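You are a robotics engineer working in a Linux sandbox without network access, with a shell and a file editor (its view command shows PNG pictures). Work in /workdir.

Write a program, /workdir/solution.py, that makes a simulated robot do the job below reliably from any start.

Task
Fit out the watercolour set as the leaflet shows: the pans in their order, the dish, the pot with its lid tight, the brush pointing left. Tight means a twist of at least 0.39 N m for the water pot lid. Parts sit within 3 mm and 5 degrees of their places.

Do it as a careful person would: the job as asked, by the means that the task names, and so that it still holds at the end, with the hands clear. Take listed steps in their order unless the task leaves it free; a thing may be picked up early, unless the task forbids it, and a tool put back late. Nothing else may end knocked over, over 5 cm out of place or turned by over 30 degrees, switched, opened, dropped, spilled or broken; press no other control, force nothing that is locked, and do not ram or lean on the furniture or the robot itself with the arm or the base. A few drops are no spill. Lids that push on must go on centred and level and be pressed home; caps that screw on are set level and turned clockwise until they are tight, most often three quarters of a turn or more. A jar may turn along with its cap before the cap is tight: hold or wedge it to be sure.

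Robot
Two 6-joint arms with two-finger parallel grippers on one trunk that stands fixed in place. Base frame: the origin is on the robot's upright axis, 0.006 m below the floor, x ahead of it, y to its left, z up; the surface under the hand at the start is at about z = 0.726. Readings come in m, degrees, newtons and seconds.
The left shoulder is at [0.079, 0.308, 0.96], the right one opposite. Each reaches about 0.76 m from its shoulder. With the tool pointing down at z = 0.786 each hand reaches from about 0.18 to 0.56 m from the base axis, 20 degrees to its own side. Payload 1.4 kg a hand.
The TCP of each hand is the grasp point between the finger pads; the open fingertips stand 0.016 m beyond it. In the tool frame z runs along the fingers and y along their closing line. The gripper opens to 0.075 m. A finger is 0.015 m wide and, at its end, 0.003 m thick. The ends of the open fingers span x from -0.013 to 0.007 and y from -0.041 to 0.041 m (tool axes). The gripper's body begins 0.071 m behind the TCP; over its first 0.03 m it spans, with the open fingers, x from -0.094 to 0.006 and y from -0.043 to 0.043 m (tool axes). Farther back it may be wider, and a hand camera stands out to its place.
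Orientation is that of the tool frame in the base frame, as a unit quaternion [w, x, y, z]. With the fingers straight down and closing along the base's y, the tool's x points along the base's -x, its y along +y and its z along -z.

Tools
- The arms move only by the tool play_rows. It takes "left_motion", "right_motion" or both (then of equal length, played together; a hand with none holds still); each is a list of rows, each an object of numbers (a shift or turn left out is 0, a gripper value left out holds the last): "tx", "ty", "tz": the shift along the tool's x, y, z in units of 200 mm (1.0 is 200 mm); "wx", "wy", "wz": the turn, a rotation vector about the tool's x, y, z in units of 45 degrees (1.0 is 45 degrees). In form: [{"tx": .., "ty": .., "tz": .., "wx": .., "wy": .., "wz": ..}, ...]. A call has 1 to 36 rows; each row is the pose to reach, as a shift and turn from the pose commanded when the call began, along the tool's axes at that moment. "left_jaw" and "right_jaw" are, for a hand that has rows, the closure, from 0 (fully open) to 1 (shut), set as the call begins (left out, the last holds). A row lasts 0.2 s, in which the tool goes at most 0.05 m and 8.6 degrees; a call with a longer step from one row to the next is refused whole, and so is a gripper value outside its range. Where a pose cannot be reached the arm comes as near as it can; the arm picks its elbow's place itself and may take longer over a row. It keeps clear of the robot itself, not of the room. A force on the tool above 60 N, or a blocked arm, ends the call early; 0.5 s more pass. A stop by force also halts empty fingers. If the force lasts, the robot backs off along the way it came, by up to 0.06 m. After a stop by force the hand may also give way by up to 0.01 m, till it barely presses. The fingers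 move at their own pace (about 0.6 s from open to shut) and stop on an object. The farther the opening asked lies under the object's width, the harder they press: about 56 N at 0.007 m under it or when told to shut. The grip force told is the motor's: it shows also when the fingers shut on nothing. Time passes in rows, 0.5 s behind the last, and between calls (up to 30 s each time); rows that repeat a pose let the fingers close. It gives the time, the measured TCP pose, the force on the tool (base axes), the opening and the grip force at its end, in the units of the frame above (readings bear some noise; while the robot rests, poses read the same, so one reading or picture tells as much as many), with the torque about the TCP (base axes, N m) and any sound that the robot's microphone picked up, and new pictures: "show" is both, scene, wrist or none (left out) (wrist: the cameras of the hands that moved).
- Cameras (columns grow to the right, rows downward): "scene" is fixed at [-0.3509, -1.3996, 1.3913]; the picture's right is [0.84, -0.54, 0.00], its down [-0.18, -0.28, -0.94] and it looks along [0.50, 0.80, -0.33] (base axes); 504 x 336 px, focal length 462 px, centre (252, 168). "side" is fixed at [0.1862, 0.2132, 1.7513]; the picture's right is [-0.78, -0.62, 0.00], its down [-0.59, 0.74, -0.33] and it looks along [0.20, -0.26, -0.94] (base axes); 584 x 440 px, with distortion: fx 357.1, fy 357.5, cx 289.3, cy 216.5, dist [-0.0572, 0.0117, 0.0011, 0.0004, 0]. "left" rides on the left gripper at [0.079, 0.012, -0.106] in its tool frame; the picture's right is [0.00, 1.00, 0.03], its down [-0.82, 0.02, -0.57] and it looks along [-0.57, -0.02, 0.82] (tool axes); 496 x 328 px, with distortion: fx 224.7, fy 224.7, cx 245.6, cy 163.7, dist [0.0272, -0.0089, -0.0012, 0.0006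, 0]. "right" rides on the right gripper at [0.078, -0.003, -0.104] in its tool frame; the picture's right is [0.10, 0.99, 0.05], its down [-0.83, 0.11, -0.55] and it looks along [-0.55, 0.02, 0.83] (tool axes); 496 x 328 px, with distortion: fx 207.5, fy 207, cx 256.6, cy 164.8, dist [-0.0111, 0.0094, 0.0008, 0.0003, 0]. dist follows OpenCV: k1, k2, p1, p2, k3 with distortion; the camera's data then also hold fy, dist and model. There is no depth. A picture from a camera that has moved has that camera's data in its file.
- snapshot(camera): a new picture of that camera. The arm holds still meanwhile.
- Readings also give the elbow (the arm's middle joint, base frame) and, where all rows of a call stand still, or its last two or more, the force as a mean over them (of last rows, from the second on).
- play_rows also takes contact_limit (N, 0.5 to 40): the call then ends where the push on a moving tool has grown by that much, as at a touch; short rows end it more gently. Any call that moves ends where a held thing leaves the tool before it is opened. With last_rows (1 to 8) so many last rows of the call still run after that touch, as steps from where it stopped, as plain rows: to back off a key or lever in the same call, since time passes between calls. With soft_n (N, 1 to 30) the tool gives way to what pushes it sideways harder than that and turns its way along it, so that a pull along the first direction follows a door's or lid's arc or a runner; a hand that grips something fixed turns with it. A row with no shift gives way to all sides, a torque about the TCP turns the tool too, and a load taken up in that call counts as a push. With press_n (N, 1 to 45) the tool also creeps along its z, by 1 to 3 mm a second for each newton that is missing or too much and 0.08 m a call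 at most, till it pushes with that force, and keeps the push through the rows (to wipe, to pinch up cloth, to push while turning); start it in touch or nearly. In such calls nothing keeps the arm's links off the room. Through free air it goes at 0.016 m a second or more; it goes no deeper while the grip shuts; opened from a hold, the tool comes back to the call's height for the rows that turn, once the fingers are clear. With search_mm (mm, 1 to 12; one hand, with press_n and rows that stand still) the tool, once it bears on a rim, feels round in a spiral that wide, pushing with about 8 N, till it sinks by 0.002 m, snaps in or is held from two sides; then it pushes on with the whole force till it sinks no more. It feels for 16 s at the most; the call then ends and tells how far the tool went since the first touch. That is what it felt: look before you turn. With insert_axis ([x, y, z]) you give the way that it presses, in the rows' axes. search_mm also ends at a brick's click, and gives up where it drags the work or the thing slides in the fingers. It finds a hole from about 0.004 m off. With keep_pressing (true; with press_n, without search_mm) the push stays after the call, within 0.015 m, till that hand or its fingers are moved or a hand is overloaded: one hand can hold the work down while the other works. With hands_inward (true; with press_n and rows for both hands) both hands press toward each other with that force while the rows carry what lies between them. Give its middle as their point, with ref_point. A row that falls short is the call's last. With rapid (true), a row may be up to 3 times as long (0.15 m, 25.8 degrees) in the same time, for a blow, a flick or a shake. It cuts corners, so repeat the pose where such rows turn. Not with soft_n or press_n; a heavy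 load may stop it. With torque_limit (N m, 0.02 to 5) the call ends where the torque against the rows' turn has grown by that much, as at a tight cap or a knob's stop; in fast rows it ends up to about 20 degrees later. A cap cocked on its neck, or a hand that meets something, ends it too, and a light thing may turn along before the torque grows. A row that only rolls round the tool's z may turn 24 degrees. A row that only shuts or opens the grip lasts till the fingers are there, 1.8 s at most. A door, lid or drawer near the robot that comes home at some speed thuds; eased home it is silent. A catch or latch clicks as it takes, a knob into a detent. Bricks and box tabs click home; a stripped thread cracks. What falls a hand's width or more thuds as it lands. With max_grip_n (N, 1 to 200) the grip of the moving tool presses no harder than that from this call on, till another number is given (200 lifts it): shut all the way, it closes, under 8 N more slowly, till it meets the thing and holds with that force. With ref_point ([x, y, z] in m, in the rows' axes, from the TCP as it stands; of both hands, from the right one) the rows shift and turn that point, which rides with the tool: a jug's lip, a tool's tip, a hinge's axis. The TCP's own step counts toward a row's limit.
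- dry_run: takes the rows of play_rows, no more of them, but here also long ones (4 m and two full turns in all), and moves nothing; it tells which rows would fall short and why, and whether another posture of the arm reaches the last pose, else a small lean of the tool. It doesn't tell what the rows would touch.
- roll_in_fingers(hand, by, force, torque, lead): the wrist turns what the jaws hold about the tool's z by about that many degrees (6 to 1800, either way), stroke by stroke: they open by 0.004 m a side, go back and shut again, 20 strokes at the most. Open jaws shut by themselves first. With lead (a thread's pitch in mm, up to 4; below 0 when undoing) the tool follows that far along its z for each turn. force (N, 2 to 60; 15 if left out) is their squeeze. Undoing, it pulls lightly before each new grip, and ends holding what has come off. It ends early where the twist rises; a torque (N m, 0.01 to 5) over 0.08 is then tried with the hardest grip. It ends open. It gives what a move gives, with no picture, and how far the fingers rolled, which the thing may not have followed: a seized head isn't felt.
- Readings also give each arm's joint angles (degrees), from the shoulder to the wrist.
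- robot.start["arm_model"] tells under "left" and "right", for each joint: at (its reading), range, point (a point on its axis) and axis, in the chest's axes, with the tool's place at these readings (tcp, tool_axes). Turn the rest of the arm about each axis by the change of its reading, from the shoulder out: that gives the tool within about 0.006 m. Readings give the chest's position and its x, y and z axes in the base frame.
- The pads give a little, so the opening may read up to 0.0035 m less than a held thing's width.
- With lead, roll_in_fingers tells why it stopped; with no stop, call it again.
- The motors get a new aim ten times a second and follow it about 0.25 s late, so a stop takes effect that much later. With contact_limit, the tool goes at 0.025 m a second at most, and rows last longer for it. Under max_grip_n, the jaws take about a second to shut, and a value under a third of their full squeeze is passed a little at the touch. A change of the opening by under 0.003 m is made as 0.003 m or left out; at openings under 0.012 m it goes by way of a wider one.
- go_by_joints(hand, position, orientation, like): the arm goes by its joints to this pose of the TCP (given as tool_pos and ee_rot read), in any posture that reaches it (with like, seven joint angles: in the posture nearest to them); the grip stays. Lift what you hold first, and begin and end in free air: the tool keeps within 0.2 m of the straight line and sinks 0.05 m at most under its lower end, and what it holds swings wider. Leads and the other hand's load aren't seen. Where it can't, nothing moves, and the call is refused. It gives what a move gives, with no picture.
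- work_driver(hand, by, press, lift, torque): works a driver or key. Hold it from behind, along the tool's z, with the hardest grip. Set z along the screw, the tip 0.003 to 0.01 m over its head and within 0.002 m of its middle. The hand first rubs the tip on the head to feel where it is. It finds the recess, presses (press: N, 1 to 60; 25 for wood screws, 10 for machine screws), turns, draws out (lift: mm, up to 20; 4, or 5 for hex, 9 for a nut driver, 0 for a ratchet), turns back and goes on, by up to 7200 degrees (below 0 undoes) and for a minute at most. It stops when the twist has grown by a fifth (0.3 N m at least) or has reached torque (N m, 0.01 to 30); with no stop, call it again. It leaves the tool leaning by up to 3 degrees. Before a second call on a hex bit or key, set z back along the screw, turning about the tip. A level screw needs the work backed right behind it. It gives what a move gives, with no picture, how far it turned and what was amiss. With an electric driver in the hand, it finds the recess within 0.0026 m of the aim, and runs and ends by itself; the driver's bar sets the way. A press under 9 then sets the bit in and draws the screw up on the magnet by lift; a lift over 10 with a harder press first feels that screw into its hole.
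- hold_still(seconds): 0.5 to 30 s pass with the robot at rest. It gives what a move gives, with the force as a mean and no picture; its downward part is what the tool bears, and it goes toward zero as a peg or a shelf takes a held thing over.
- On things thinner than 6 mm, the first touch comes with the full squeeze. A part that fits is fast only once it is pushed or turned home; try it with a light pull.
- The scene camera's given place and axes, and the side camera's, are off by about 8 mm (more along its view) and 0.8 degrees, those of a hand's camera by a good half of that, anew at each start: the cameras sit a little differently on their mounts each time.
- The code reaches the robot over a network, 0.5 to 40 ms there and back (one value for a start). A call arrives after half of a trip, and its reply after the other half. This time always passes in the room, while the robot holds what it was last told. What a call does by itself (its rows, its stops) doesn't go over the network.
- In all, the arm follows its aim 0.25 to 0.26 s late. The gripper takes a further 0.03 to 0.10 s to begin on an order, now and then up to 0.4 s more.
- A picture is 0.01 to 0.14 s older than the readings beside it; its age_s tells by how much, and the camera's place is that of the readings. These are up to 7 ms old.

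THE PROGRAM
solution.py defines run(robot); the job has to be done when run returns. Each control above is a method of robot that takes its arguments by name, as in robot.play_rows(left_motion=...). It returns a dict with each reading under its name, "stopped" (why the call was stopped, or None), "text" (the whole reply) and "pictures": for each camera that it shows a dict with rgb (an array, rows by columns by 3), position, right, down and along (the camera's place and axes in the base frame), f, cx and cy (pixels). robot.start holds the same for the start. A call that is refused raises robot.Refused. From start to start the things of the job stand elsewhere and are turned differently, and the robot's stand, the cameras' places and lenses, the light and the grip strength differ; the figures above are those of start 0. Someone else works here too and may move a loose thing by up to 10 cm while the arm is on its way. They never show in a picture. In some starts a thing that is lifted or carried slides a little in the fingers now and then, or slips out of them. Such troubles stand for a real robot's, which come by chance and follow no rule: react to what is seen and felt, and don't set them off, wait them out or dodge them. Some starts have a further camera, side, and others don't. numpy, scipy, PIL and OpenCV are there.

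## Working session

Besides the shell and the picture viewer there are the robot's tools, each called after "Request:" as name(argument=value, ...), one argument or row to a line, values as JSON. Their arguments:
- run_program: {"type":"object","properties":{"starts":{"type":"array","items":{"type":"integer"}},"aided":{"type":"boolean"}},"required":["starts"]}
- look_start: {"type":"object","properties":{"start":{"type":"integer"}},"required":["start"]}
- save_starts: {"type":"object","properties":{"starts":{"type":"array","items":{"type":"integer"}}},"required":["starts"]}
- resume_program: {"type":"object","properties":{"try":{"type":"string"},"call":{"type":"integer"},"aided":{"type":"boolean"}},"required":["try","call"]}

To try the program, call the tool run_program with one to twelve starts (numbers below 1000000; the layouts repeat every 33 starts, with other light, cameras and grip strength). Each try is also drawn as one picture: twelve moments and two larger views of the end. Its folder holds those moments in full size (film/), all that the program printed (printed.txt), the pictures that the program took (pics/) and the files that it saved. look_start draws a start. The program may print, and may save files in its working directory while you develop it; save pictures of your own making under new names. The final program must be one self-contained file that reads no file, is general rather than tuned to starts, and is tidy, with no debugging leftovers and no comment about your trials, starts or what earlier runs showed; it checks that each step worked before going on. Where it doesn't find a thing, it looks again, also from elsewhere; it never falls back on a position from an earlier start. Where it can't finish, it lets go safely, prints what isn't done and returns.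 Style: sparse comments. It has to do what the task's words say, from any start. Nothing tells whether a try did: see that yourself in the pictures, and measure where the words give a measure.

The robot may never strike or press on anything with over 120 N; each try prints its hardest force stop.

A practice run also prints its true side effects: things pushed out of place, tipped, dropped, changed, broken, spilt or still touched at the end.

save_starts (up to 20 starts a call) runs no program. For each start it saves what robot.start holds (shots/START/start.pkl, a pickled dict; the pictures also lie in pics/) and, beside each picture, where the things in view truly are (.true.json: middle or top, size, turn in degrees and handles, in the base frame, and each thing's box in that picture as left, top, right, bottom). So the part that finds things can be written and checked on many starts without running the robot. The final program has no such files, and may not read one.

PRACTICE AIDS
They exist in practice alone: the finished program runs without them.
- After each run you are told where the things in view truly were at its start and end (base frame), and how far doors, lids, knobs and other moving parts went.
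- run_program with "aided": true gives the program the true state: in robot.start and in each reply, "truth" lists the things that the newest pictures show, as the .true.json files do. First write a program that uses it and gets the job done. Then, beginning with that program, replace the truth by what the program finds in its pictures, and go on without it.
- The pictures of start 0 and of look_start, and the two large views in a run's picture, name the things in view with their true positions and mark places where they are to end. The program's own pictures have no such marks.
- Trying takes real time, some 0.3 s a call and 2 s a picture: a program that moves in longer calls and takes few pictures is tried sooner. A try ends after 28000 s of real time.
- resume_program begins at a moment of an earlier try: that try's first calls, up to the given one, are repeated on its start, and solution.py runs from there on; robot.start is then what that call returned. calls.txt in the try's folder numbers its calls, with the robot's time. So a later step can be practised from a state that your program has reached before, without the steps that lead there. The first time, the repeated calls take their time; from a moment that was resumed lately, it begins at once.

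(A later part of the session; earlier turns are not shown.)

View /workdir/dev/a.png

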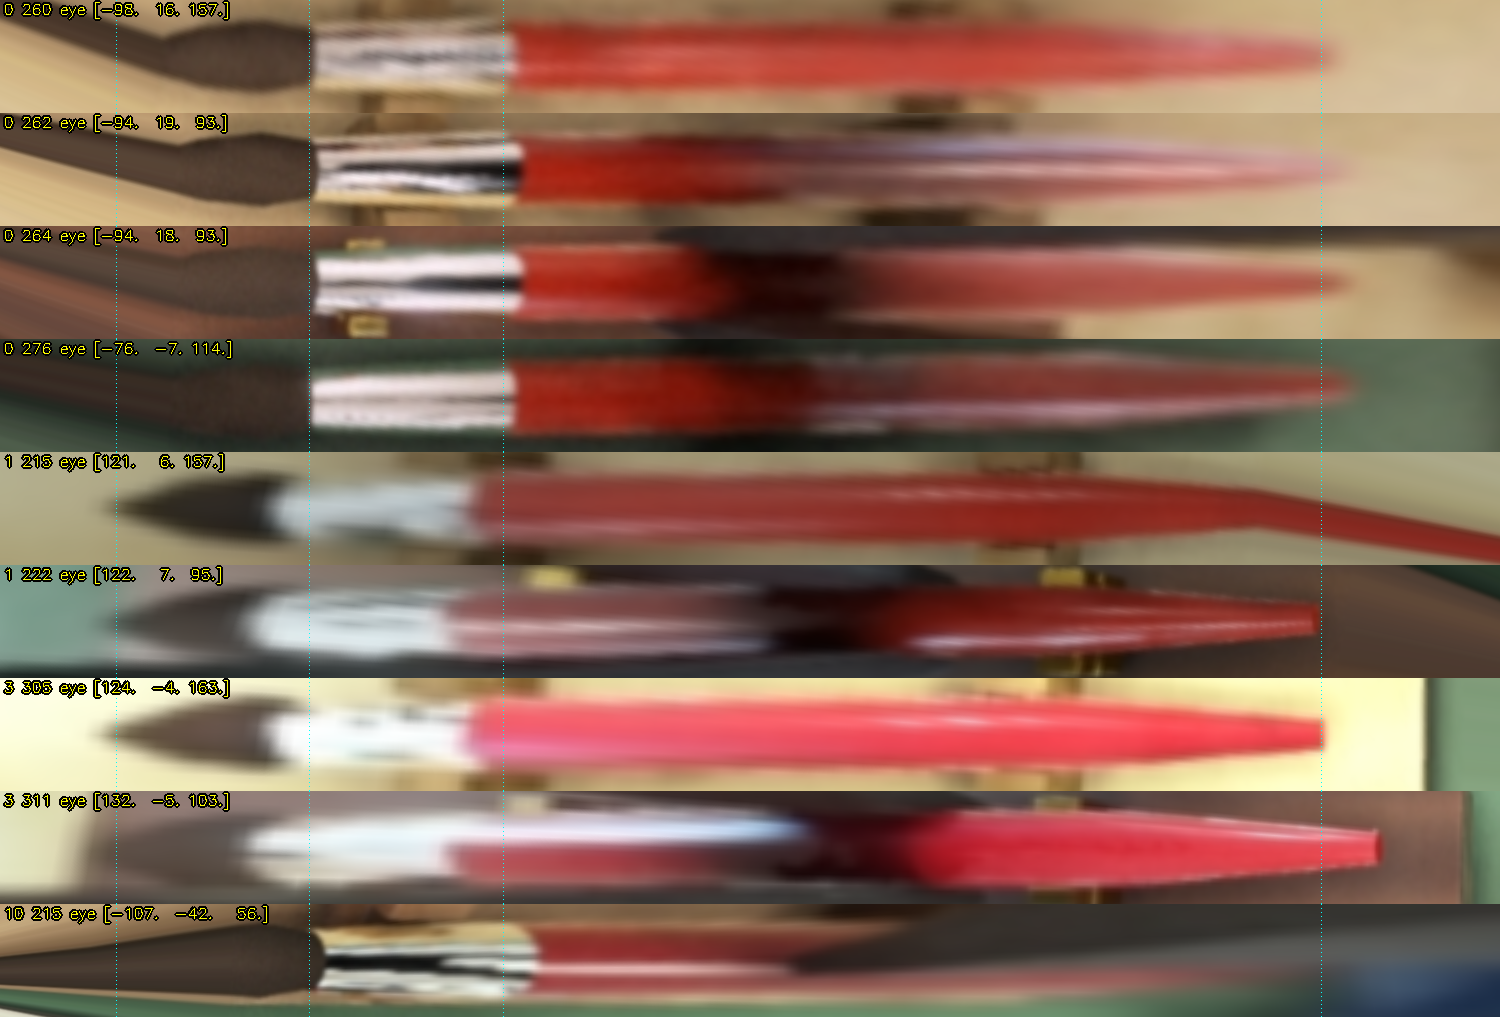

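```bash
cd /workdir/dev; ls; wc -l src/*.py; cat mk.sh; cat src/10_geom.py src/20_kin.py
```

```text
a.png
arm.pkl
at.py
b.png
base0.py
c.png
cal.py
calib.pkl
dbg.py
deta.pkl
detb.pkl
ed.py
errmodel.py
exp1.py
exp2.py
exp3.py
exp4.py
exp5.py
exp6.py
exp7.py
exp8.py
exp9.py
fingerfit.py
hf2.py
holderfit.py
m.py
mk.sh
ms.py
n.sh
old_shapes.txt
pans.pkl
shapecal.py
show.py
src
sv.py
t.py
t2.py
t3.py
t_kin.py
tdet.py
tplan.py
tr.py
x1.py
  163 src/10_geom.py
   61 src/20_kin.py
  161 src/30_edges.py
  160 src/40_shapes.py
  182 src/50_detect.py
  242 src/60_hand.py
  178 src/65_parts.py
  247 src/70_bench.py
   81 src/80_plan.py
  184 src/85_handle.py
  141 src/88_lid.py
   91 src/90_job.py
 1891 total
cd /workdir/dev; for f in src/*.py $1 dbg.py; do cat $f; echo; echo; done > ../solution.py; python3 -c "import ast;ast.parse(open('../solution.py').read())"
import contextlib
import functools
import itertools
import re

import cv2
import numpy as np
from scipy.linalg import block_diag
from scipy.optimize import least_squares, linear_sum_assignment

MM = 1e-3
DEG = np.pi / 180
EX, EY, EZ = np.eye(3)


# ---------------------------------------------------------------- geometry

def unit(v):
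    v = np.asarray(v, float)
    return v / np.maximum(np.linalg.norm(v, axis=-1, keepdims=True), 1e-12)


def norm(v):
    return np.linalg.norm(v, axis=-1)


def wrap(a, period=2 * np.pi):
    return (a + period / 2) % period - period / 2


def rot(v):
    return cv2.Rodrigues(np.asarray(v, float))[0]


def rotvec(R):
    return cv2.Rodrigues(np.ascontiguousarray(R[:3, :3]))[0].ravel()


def pose(R=None, p=(0, 0, 0)):
    T = np.eye(4)
    if R is not None:
        T[:3, :3] = R[:3, :3]
    T[:3, 3] = p
    return T


def spread(mm, degrees):
    return np.r_[np.ones(3) * mm * MM, np.ones(3) * degrees * DEG]


def squared(R):
    u, _, vt = np.linalg.svd(np.asarray(R, float)[:3, :3])
    return u @ vt


def shift(*p):
    return pose(None, np.ravel(p))


def turn(v):
    return pose(rot(v))


def inv(T):
    return pose(T[:3, :3].T, -T[:3, :3].T @ T[:3, 3])


def apply(T, P):
    return np.asarray(P, float) @ T[:3, :3].T + T[:3, 3]


def nudge(T, d):
    """Shift by d[:3] and turn by d[3:] about the frame's own origin, in the parent's axes."""
    return pose(rot(d[3:6]) @ T[:3, :3], T[:3, 3] + d[:3])


def gap_between(A, B):
    """The nudge that takes A to B."""
    return np.r_[B[:3, 3] - A[:3, 3], rotvec(B[:3, :3] @ A[:3, :3].T)]


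def heading(T):
    return np.arctan2(T[1, 0], T[0, 0])


def swing(a, b):
    """The shortest turn that takes direction a to direction b."""
    c = np.cross(a, b)
    return rot(unit(c) * np.arctan2(norm(c), np.dot(a, b)))


def levelled(T):
    return pose(swing(T[:3, 2], EZ) @ T[:3, :3], T[:3, 3])


def slope(T):
    return np.arccos(np.clip(T[2, 2], -1, 1))


def from_quaternion(q):
    q = unit(q)
    return rot(unit(q[1:]) * 2 * np.arctan2(norm(q[1:]), q[0]))


def to_quaternion(T):
    v = rotvec(T)
    return np.r_[np.cos(norm(v) / 2), unit(v) * np.sin(norm(v) / 2)]


class View:
    """One picture with its lens and its pose T in the base frame."""

    def __init__(self, pic):
        self.rgb = np.ascontiguousarray(pic["rgb"][..., :3], np.uint8)
        self.h, self.w = self.rgb.shape[:2]
        self.f = np.array([pic["f"], pic.get("fy", pic["f"])], float)
        self.c = np.array([pic["cx"], pic["cy"]], float) - 0.5
        self.dist = np.array(pic.get("dist", np.zeros(5)), float)
        self.T = pose(squared(np.column_stack([pic["right"], pic["down"], pic["along"]])), pic["position"])
        self.free = np.ones((self.h, self.w), np.uint8)
        self.white = np.percentile(self.rgb[::3, ::3].mean(2), 98)
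        self.soft = cv2.GaussianBlur(self.rgb.astype(np.float32), (0, 0), 0.6)

    def lens(self, C):
        z = np.maximum(C[..., 2], 1e-3)
        x, y = np.clip(C[..., 0] / z, -2.2, 2.2), np.clip(C[..., 1] / z, -2.2, 2.2)
        k1, k2, p1, p2, k3 = self.dist
        r = np.minimum(x * x + y * y, 2.6)
        g = 1 + r * (k1 + r * (k2 + r * k3))
        return np.stack([x * g + 2 * p1 * x * y + p2 * (r + 2 * x * x),
                         y * g + 2 * p2 * x * y + p1 * (r + 2 * y * y)], -1) * self.f + self.c

    def project(self, P):
        return self.lens(apply(inv(self.T), P))

    def rays(self, uv):
        uv = np.asarray(uv, float)
        C = np.concatenate([(uv - self.c) / self.f, np.ones(uv.shape[:-1] + (1,))], -1)
        for _ in range(12):
            C[..., :2] += 0.8 * (uv - self.lens(C)) / self.f
        return C @ self.T[:3, :3].T

    def on_plane(self, uv, z):
        d = self.rays(uv)
        return self.T[:3, 3] + d * ((z - self.T[2, 3]) / np.minimum(d[..., 2:], -1e-3))

    def sees(self, uv, margin=2):
        u, v = np.rint(uv[..., 0]).astype(int), np.rint(uv[..., 1]).astype(int)
        inside = (u >= margin) & (u < self.w - margin) & (v >= margin) & (v < self.h - margin)
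        return inside & (self.free[np.clip(v, 0, self.h - 1), np.clip(u, 0, self.w - 1)] > 0)

    def sample(self, uv, image=None):
        grid = np.asarray(uv, np.float32)
        image = self.soft if image is None else image
        out = cv2.remap(image, grid if grid.ndim == 3 else grid[None], None, cv2.INTER_LINEAR,
                        borderMode=cv2.BORDER_REPLICATE)
        return out if grid.ndim == 3 else out[0]

    def plan(self, T, xs, ys):
        """The picture laid onto the xy plane of frame T (rows along y), and where it is valid."""
        X, Y = np.meshgrid(xs, ys)
        uv = self.project(apply(T, np.stack([X, Y, 0 * X], -1)))
        return self.sample(uv), self.sees(uv)
# ---------------------------------------------------------------- kinematics

DOWN = np.diag([-1.0, 1.0, -1.0])


class Chain:
    """Base yaw, three parallel pitch joints, wrist yaw and wrist roll."""

    def __init__(self, model, chest):
        self.used = [i for i, a in enumerate(model["axis"]) if norm(a) > 0.5]
        pick = lambda key: np.array(model[key], float)[self.used]
        self.at, self.limits = pick("at") * DEG, pick("range") * DEG
        self.points, self.axes = apply(chest, pick("point")), unit(pick("axis") @ chest[:3, :3].T)
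        self.tool = chest @ pose(squared(model["tool_axes"]).T, model["tcp"])
        square = self.at.copy()
        square[4] = self.limits[4].mean()
        self.tool, self.points, self.axes = self.walk(square)
        self.at = square
        a, p = self.axes, self.points
        self.wrist = p[4] + a[4] * np.dot(p[5] - p[4], a[4])
        self.wrist_in_tool = apply(inv(self.tool), self.wrist)
        self.outward = np.cross(a[1], EZ)
        self.base = p[0]

    def walk(self, q):
        T, points, axes = np.eye(4), [], []
        for p, a, d in zip(self.points, self.axes, q - self.at):
            points.append(apply(T, p))
            axes.append(T[:3, :3] @ a)
            R = rot(a * d)
            T = T @ pose(R, p - R @ p)
        return T @ self.tool, np.array(points), np.array(axes)

    def solve(self, T):
        """Joint angles for the pose, and the room (radians) to the nearest limit; below 0 it is out of reach."""
        a, p = self.axes, self.points
        wrist = apply(T, self.wrist_in_tool) - p[0]
        yaw = wrap(np.arctan2(wrist[1], wrist[0]) - np.arctan2(self.outward[1], self.outward[0]))
        back = rot(-yaw * EZ)
        frame = np.column_stack([self.outward, a[1], EZ])
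        flat = lambda v: complex(v @ frame[:, 0], -v @ EZ)
        R = back @ T[:3, :3] @ self.tool[:3, :3].T
        v = R @ a[5]
        d5 = np.arcsin(np.clip(v @ a[1], -1, 1)) * np.sign(np.cross(a[4], a[5]) @ a[1])
        pitch = np.angle(flat(v) / flat(a[5]))
        rest = rot(-a[4] * d5) @ rot(-a[1] * pitch) @ R @ a[4]
        d6 = np.arctan2(np.cross(a[4], rest) @ a[5], a[4] @ rest)
        goal = flat(back @ wrist + p[0] - p[1]) - flat(self.wrist - p[3]) * np.exp(1j * pitch)
        upper, fore = flat(p[2] - p[1]), flat(p[3] - p[2])
        stretch = (abs(goal) ** 2 - abs(upper) ** 2 - abs(fore) ** 2) / (2 * abs(upper) * abs(fore))
        bend = np.arccos(np.clip(stretch, -1, 0.995))
        d3 = bend - np.angle(fore / upper)
        d2 = np.angle(goal / (upper + fore * np.exp(1j * d3)))
        q = self.at + np.array([yaw * np.sign(a[0][2]), d2, d3, pitch - d2 - d3, d5, d6])
        q[[0, 3, 5]] = wrap(q[[0, 3, 5]])
        room = min(np.min(q - self.limits[:, 0]), np.min(self.limits[:, 1] - q))
        return q, min(room, 1.5 * (0.99 - stretch))

    def nearest(self, T, more=0):
        """The pose with the joints turned on by more, as far as they go."""
        return self.walk(np.clip(self.solve(T)[0] + more, *self.limits.T))[0]
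```

```bash
cd /workdir/dev; cat src/30_edges.py src/40_shapes.py
```

```text
# ---------------------------------------------------------------- edge fitting
# An edge model has one row per sample: point, tangent, direction to the inner side,
# the change of colour on going inward (zero: any), a label, and whether it is a glossy outline.

DARKER, LIGHTER, ANY = -np.ones(3) / 3, np.ones(3) / 3, np.zeros(3)
BLEED = 0.5  # Blur moves an edge toward its darker side, by about this many pixels at full contrast.


def edges(points, tangent, inward, change, label=0):
    out = np.zeros((len(points), 14))
    out[:, :3], out[:, 3:6], out[:, 6:9], out[:, 9:12], out[:, 12] = points, tangent, inward, change, label
    return out


def line(a, b, inward, change, step, label=0, trim=0.0):
    a, b = np.asarray(a, float), np.asarray(b, float)
    along, length = unit(b - a), norm(b - a) - 2 * trim
    n = max(1, int(round(length / step)))
    return edges(a + np.outer(trim + (np.arange(n) + 0.5) / n * length, along), along, inward, change, label)


def ring(centre, radius, change, n=36, label=0):
    a = np.arange(n) * 2 * np.pi / n
    out = np.column_stack([np.cos(a), np.sin(a), 0 * a])
    return edges(np.asarray(centre) + radius * out, np.cross(EZ, out), -out, change, label)


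def rectangle(centre, hx, hy, change, step, label=0, trim=0.0):
    corners = np.asarray(centre) + np.array([[hx, hy, 0], [-hx, hy, 0], [-hx, -hy, 0], [hx, -hy, 0]])
    return np.vstack([line(corners[i], corners[(i + 1) % 4], inward, change, step, label, trim)
                      for i, inward in enumerate((-EY, EX, EY, -EX))])


def facing(model, eye):
    """How squarely an upright outer wall at each sample faces the eye (below 0: away from it)."""
    return -np.sum(model[:, 6:9] * unit(eye - model[:, :3]), 1)


def scaled(model, k, origin=0.0):
    model = np.vstack(model) if isinstance(model, list) else model.copy()
    model[:, :3] = model[:, :3] * k + origin
    return model


def glossy(model):
    """A glossy body mirrors the ground along its outline, so its width in a picture tells little."""
    return np.column_stack([model[:, :13], np.ones(len(model))])


def drawn(view, model, T):
    """Where the samples fall in the picture, their normals there, and which can be seen."""
    C = inv(view.T) @ T
    P = apply(C, model[:, :3])
    uv = view.lens(P)
    along = unit(view.lens(P + 1e-4 * model[:, 3:6] @ C[:3, :3].T) - uv)
    inward = view.lens(P + 1e-4 * model[:, 6:9] @ C[:3, :3].T) - uv
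    normal = along[:, ::-1] * [1, -1]
    normal *= np.where(np.sum(normal * inward, 1) < 0, -1, 1)[:, None]
    return uv, normal, view.sees(uv, 3) & (P[:, 2] > 0.03)


def find_edges(view, model, T, reach):
    """For each sample the likeliest edge along its normal, with that edge's strength and its step in brightness."""
    uv, normal, seen = drawn(view, model, T)
    steps = np.arange(-np.ceil(2 * reach) - 2, np.ceil(2 * reach) + 3) / 2
    grid = uv[:, None] + steps[:, None] * normal[:, None]
    side = normal[:, None, ::-1] * [1, -1]
    colour = sum(view.sample(grid + k * side) for k in (-1, 0, 1)) / 3
    change, steps = colour[:, 2:] - colour[:, :-2], steps[1:-1]
    response = np.where(model[:, 9:12].any(1)[:, None], np.einsum("nkc,nc->nk", change, model[:, 9:12]),
                        norm(change) / 1.7)
    response /= colour.mean((1, 2))[:, None] + 30
    left, mid, right = response[:, :-2], response[:, 1:-1], response[:, 2:]
    peaks = np.where((mid >= left) & (mid > right), np.maximum(mid, 0), 0)
    k = np.argmax(peaks * np.exp(-0.5 * (steps[1:-1] / (0.7 * reach)) ** 2), 1)
    i = np.arange(len(k))
    bend = np.minimum(left[i, k] - 2 * mid[i, k] + right[i, k], -1e-6)
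    offset = steps[1:-1][k] + np.clip(0.25 * (left[i, k] - right[i, k]) / bend, -0.5, 0.5)
    target = uv + offset[:, None] * normal
    outer, inner = [view.sample(target + d * normal).mean(1) + 5 for d in (-1.5, 1.5)]
    return target, normal, peaks[i, k] * seen, (inner - outer) / (inner + outer), seen


def sweep(view, model, T, moves):
    """How well the model matches the picture when shifted by each of the moves."""
    uv, normal, seen = drawn(view, model, T)
    near = (np.abs(uv - view.c) < [view.w * 0.62, view.h * 0.62]).all(1)
    near &= np.cumsum(near) % max(1, near.sum() // 130) == 0
    if near.sum() < 5:
        return np.zeros(len(moves))
    model, normal = model[near], normal[near]
    if not hasattr(view, "slopes"):
        soft = cv2.GaussianBlur(view.soft, (0, 0), 0.8)
        level = cv2.blur(soft.mean(2), (7, 7))[..., None] + 30
        view.slopes = [cv2.Sobel(soft, cv2.CV_32F, *d) / 8 / level for d in ((1, 0), (0, 1))]
    uv = view.project(apply(T, model[:, :3])[None] + moves[:, None])
    change = sum(view.sample(uv, view.slopes[k]) * normal[:, k, None].astype(np.float32) for k in (0, 1))
    response = np.where(model[:, 9:12].any(1), np.einsum("mnc,nc->mn", change, model[:, 9:12]), norm(change) / 2.5)
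    return (np.tanh(response / 0.06) * view.sees(uv)).mean(1)


class Fit:
    def __init__(self, T, support=0.0, count=0, closeness=0.0, data=None):
        self.T, self.support, self.count, self.closeness, self.data = T, support, count, closeness, data


def likely_starts(view, shape, T, search, turns, plane):
    """The few shifts within the plane, and turns, of T at which the shape matches best."""
    model = shape(apply(inv(T), view.T[:3, 3]))
    seen = drawn(view, model, T)[2]
    middle = apply(T, model[seen, :3].mean(0)) if seen.any() else T[:3, 3]
    step = max(1.5 * norm(middle - view.T[:3, 3]) / view.f[0], search / 16)
    span = np.arange(-np.ceil(search / step), np.ceil(search / step) + 1) * step
    moves = np.array([(x, y) for x in span for y in span if np.hypot(x, y) <= search + step / 2]) @ plane[:3, :2].T
    starts = [shift(middle) @ turn(EZ * a) @ shift(-middle) @ T for a in turns]
    scores = np.array([sweep(view, shape(apply(inv(start), view.T[:3, 3])), start, moves) for start in starts])
    score = scores.max(0) - 0.02 * (norm(moves) / search) ** 2
    least = score.max() - 0.35 * abs(score.max())
    for _ in range(3):
        if score.max() >= least:
            i = score.argmax()
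            yield shift(moves[i]) @ starts[scores[:, i].argmax()]
            score[norm(moves - moves[i]) < 3.1 * step] = -np.inf


def pull_onto_edges(view, shape, T, prior, sigma, reaches):
    axes = block_diag(prior[:3, :3], prior[:3, :3], 1, 1)
    weight_prior, usual = axes / np.r_[sigma, 0.1, 1.5] ** 2 @ axes.T, np.array([BLEED, 0])
    bias = usual
    for reach in reaches:
        model = shape(apply(inv(T), view.T[:3, 3]))
        target, normal, strength, contrast, seen = find_edges(view, model, T, reach)
        good = strength > 0.012
        if good.sum() < 8:
            return Fit(T)
        P, normal, target = model[good, :3], normal[good], target[good]
        trust, biased = np.minimum(strength[good] / 0.07, 1.0), np.column_stack([contrast, model[:, 13]])[good]
        for _ in range(4):
            W = apply(T, P)
            now = view.project(W)
            error = np.sum((target - now) * normal, 1) + biased @ bias
            J = np.column_stack([np.sum((view.project(W + 1e-5 * e) - now) * normal, 1) for e in np.eye(3)]) / 1e-5
            J = np.hstack([J, np.cross(W - T[:3, 3], J), -biased])
            w = trust / (1 + (error / (0.35 * reach)) ** 2) / 0.6 ** 2
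            d = np.linalg.solve(J.T @ (J * w[:, None]) + weight_prior,
                                J.T @ (w * error) - weight_prior @ np.r_[gap_between(prior, T), bias - usual])
            T, bias = nudge(T, d), bias + d[6:]
        error = error - J @ d
    agree = (np.abs(error) < 0.9) & (trust > 0.3)
    closeness = np.exp(-2 * error[agree] ** 2).sum() / seen.sum()
    return Fit(T, agree.sum() / seen.sum(), int(agree.sum()), closeness, (model[good], target, error, trust))


def closest(fits):
    return max(fits, key=lambda fit: fit.closeness * min(fit.count, 30))


def fit_pose(view, shape, T, sigma, search=0.0, turns=(0,), reaches=(3, 2, 1.5), plane=np.eye(4)):
    """Fit shape(eye), an edge model, to the picture; sigma tells how far its pose may lie from T, in T's axes."""
    starts = likely_starts(view, shape, T, search, turns, plane) if search else [T]
    return closest(pull_onto_edges(view, shape, start, T, sigma, reaches) for start in starts)
# ---------------------------------------------------------------- shapes (mm, at scale 1)

FINGER_OUTER = np.array([[6.3, 2.3, 16], [6.4, 3.4, 10], [6.7, 5.07, 0], [6.85, 6.23, -8], [7, 7.75, -14],
                         [7.2, 12.24, -25], [7.5, 17.33, -38], [7.7, 21, -48], [7.7, 22, -64]])
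FINGER_INNER = np.array([[6.3, 0, 16], [-5.4, 0, 16], [-9.4, 0, 12], [-19.6, 0, 0], [-28.2, 0, -14],
                         [-37.4, 0, -28], [-60, 0, -45], [-95, 0, -52]])

HOLDER_X, HOLDER_Y, HOLDER_Z = 135.0, 84.75, 21.0
POCKET_PITCH, POCKET_X, POCKET_Y, POCKET_ROW = 31.87, 14.0, 21.72, 50.15
DISH_SEAT, DISH_SEAT_R = (-53.1, -17.4), 26.7
POT_SEAT, POT_SEAT_R = (53.1, -17.4), 21.8
CRADLE_XS, CRADLE_Y, CRADLE_Z = (-27.1, 65.7), -68.55, 13.5


def finger_outlines(gap):
    for side in (-1, 1):
        yield side, *[(part + [0, gap / 2 / MM, 0]) * [1, side, 1] for part in (FINGER_OUTER, FINGER_INNER)]


def finger_shape(gap):
    parts = []
    for side, outer, inner in finger_outlines(gap):
        parts += [line(outer[i], outer[i + 1], -side * EY, DARKER, norm(outer[i] - outer[i + 1]) / 5) for i in range(6)]
        parts += [line(inner[i], inner[i + 1], side * EY, DARKER, norm(inner[i] - inner[i + 1]) / 4) for i in range(5)]
        parts.append(edges([(outer[0] + inner[0]) / 2] * 4, EY, -EZ, DARKER))
    return scaled(parts, MM)


def blank(view, points, margin=2):
    """Mark the part of the picture that these points cover as hidden."""
    hull = cv2.convexHull(np.rint(view.project(points)).astype(np.int32))
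    cv2.fillConvexPoly(view.free, hull, 0)
    cv2.polylines(view.free, [hull], True, 0, 2 * margin)


def blank_gripper(view, tool, gap):
    for _, outer, inner in finger_outlines(gap):
        blank(view, apply(tool, np.vstack([outer[:5], inner]) * MM))
        blank(view, apply(tool, np.vstack([outer[4:], inner[4:]]) * MM))
    wide = gap / 2 / MM + 26
    blank(view, apply(tool, np.array(list(itertools.product((-90, 8), (-wide, wide), (-63, -95)))) * MM))


def pocket_middle(i):
    return np.array([(i - 3.5) * POCKET_PITCH, POCKET_ROW, 0])


def holder_shape(eye, k):
    """The holder's frame lies in its top face, with the pockets toward +y and the dish toward -x."""
    top = rectangle((0, 0, 0), HOLDER_X, HOLDER_Y, ANY, 5, 20, 3)
    wall = facing(top, eye / k)
    foot = top[wall > 0.03]
    foot[:, 2], foot[:, 9:12], foot[:, 12] = -HOLDER_Z, DARKER, 21
    top[wall > 0, 9:12] = LIGHTER
    parts = [top[(wall < -0.02) | (wall > 0.25)], foot]
    parts += [rectangle(pocket_middle(i), POCKET_X, POCKET_Y, DARKER, 5, i, 3) for i in range(8)]
    parts += [ring((*DISH_SEAT, 0), DISH_SEAT_R, DARKER, 36, 8), ring((*POT_SEAT, 0), POT_SEAT_R, DARKER, 36, 9)]
    return scaled(parts, k)


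WHITER, TEALER = np.array([0.25, 0.2, 0.55]), np.array([-1.0, 0.3, 0.6])
PAN_X, PAN_Y, PAN_Z = 13.52, 21.22, 13.6
DISH_R, DISH_Z = 26.04, 17.36
LID_R, LID_Z = 21.6, 12.53
POT_R, POT_Z, JAR_Z = 21.22, 48.2, 52.0
DISH_PROFILE = np.array([[0.5, DISH_R], [16.5, 25.8]])  # depth under the top, radius
LID_PROFILE = np.array([[0.3, LID_R], [LID_Z, LID_R]])
POT_PROFILE = np.array([[0.1, 17.8], [8, 17], [17, POT_R], [45, 21]])
FOOT_PROFILE = np.array([[0, 19.6], [1.6, 21], [30, POT_R]])
BRUSH_R = 5.55
BRUSH_PROFILE = np.array([[-96.4, 0.2], [-88, 4.2], [-80, 5.4], [-72, 5.9], [-65.5, 4.7], [-34.4, 4.95], [10, 5.5],
                          [45, 5.2], [70, 4.55], [96.4, 2.4]])
BOARD_X, BOARD_Y, BOARD_Z = 125.0, 337.5, 8.8


def paint_shape(eye, k, ink):
    paint = rectangle((0, 0, 0), 11.52, 19.38, ink, 1.6, 0, 1.5)
    paint[facing(paint, eye / k) > 0, 2] = -0.3
    return scaled(paint, k)


def pan_shape(eye, k, ink):
    shell = rectangle((0, 0, -0.3), PAN_X, PAN_Y, WHITER, 2.2, 1, 2)
    wall = facing(shell, eye / k)
    shell[wall > 0.05, :3] += 0.3 * shell[wall > 0.05, 6:9] - 12.45 * EZ
    parts = [shell[wall > -0.45]]
    for sx, sy in itertools.product((-1, 1), repeat=2):
        shows_side, shows_end = sx * eye[0] > PAN_X * k, sy * eye[1] > PAN_Y * k
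        if shows_side != shows_end:
            parts.append(line((sx * PAN_X, sy * PAN_Y, 0), (sx * (PAN_X - 0.3), sy * (PAN_Y - 0.3), -13),
                              -sy * EY if shows_side else -sx * EX, WHITER, 1.6, 2, 1.5))
    return np.vstack([paint_shape(eye, k, ink), scaled(parts, k)])


def silhouette(profile, eye, change, label=0, n=72):
    """The outline of a turned body, as seen from somewhere above it."""
    depth = np.linspace(profile[0, 0], profile[-1, 0], 40)
    radius = np.interp(depth, *profile.T)
    out = ring((0, 0, 0), 1, ANY, 180)[np.arange(181) % 180, :3]
    i = np.argmax((radius - (out @ eye)[:, None]) / (max(eye[2], 1) + depth), 1)
    P = out * radius[i, None] - np.outer(depth[i], EZ)
    walked = np.r_[0, np.cumsum(norm(np.cross(np.diff(P, axis=0), unit(eye))))]
    at = lambda t: np.column_stack([np.interp((np.arange(n) + t) / n * walked[-1], walked, c) for c in P.T])
    return edges(at(0.5), unit(at(1) - at(0)), -unit(at(0.5) * [1, 1, 0]), change, label)


def dish_shape(eye, k):
    lip = ring((0, 0, -0.5), 25.86, WHITER, 60)
    return scaled([ring((0, 0, -0.5), 22.9, -WHITER, 60), lip[facing(lip, eye / k) > 0.2],
                   silhouette(DISH_PROFILE, eye / k, WHITER)], k)


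def lid_shape(eye, k, change=DARKER):
    return scaled(silhouette(LID_PROFILE, eye / k, change), k)


def glossy_lid_shape(eye, k):
    """Glare can make the lid's top lighter than the holder, and lighter than the lid's own wall."""
    top = ring((0, 0, -0.2), LID_R - 0.2, LIGHTER, 36, 1)
    return np.vstack([lid_shape(eye, k, ANY), scaled(top[facing(top, eye / k) > 0.2], k)])


def pot_shape(eye, k):
    """The glaze mirrors the ground near the foot, so only the lip and the sides are of use."""
    body, mouth = silhouette(POT_PROFILE, eye / k, TEALER, 1, 84), ring((0, 0, 0), 14.88, DARKER, 48)
    wall = facing(mouth, eye / k)
    return scaled([mouth, ring((0, 0, -0.1), 17.87, TEALER, 48, 1)[wall < -0.25],
                   ring((0, 0, 0), 17.55, LIGHTER, 48, 1)[wall > 0.3], glossy(body[np.abs(body[:, 2] + 28) < 11])], k)


def jar_shape(eye, k):
    down = (JAR_Z - POT_Z) * EZ
    body = silhouette(POT_PROFILE, eye / k + down, TEALER, 1, 84)
    return np.vstack([glossy_lid_shape(eye, k), scaled(glossy(body[np.abs(body[:, 2] + 32) < 8]), k, -down * k)])


def foot_shape(eye, k):
    """The pot seen from below, in a frame that lies in its bottom and points down."""
    body = silhouette(FOOT_PROFILE, eye / k, (-0.7, -0.1, -0.2), 0, 96)
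    return scaled(body[body[:, 2] > -29], k)


def brush_shape(eye, k):
    """The brush's x runs from the hair to the end of the handle."""
    toward, red = unit(eye * [0, 1, 1]), (0.5, -0.9, -0.1)
    across = np.cross(EX, toward)
    parts = []
    for xs, change, label in ((np.arange(-32, 94, 3.0), red, 0), (np.arange(-92, -67, 3.0), DARKER, 1)):
        radius = np.interp(xs, *BRUSH_PROFILE.T)
        parts += [edges(np.outer(xs, EX) + np.outer(radius * side, across), EX, -side * across, change, label)
                  for side in (-1, 1)]
    for a in np.linspace(-0.8, 0.8, 7):
        out = np.cos(a) * toward + np.sin(a) * across
        for x, radius, inward, change in ((-34.4, 5, EX, red), (-65.5, 4.7, -EX, DARKER), (96.2, 1, -EX, red)):
            parts.append(edges([x * EX + radius * out], np.cross(EX, out), inward, change, 2))
    return scaled(parts, k)


def board_shape(eye, k):
    return scaled(rectangle((0, 0, 0), BOARD_X, BOARD_Y, (0.8, 0.1, 0.1), 8, 0, 5), k)
```

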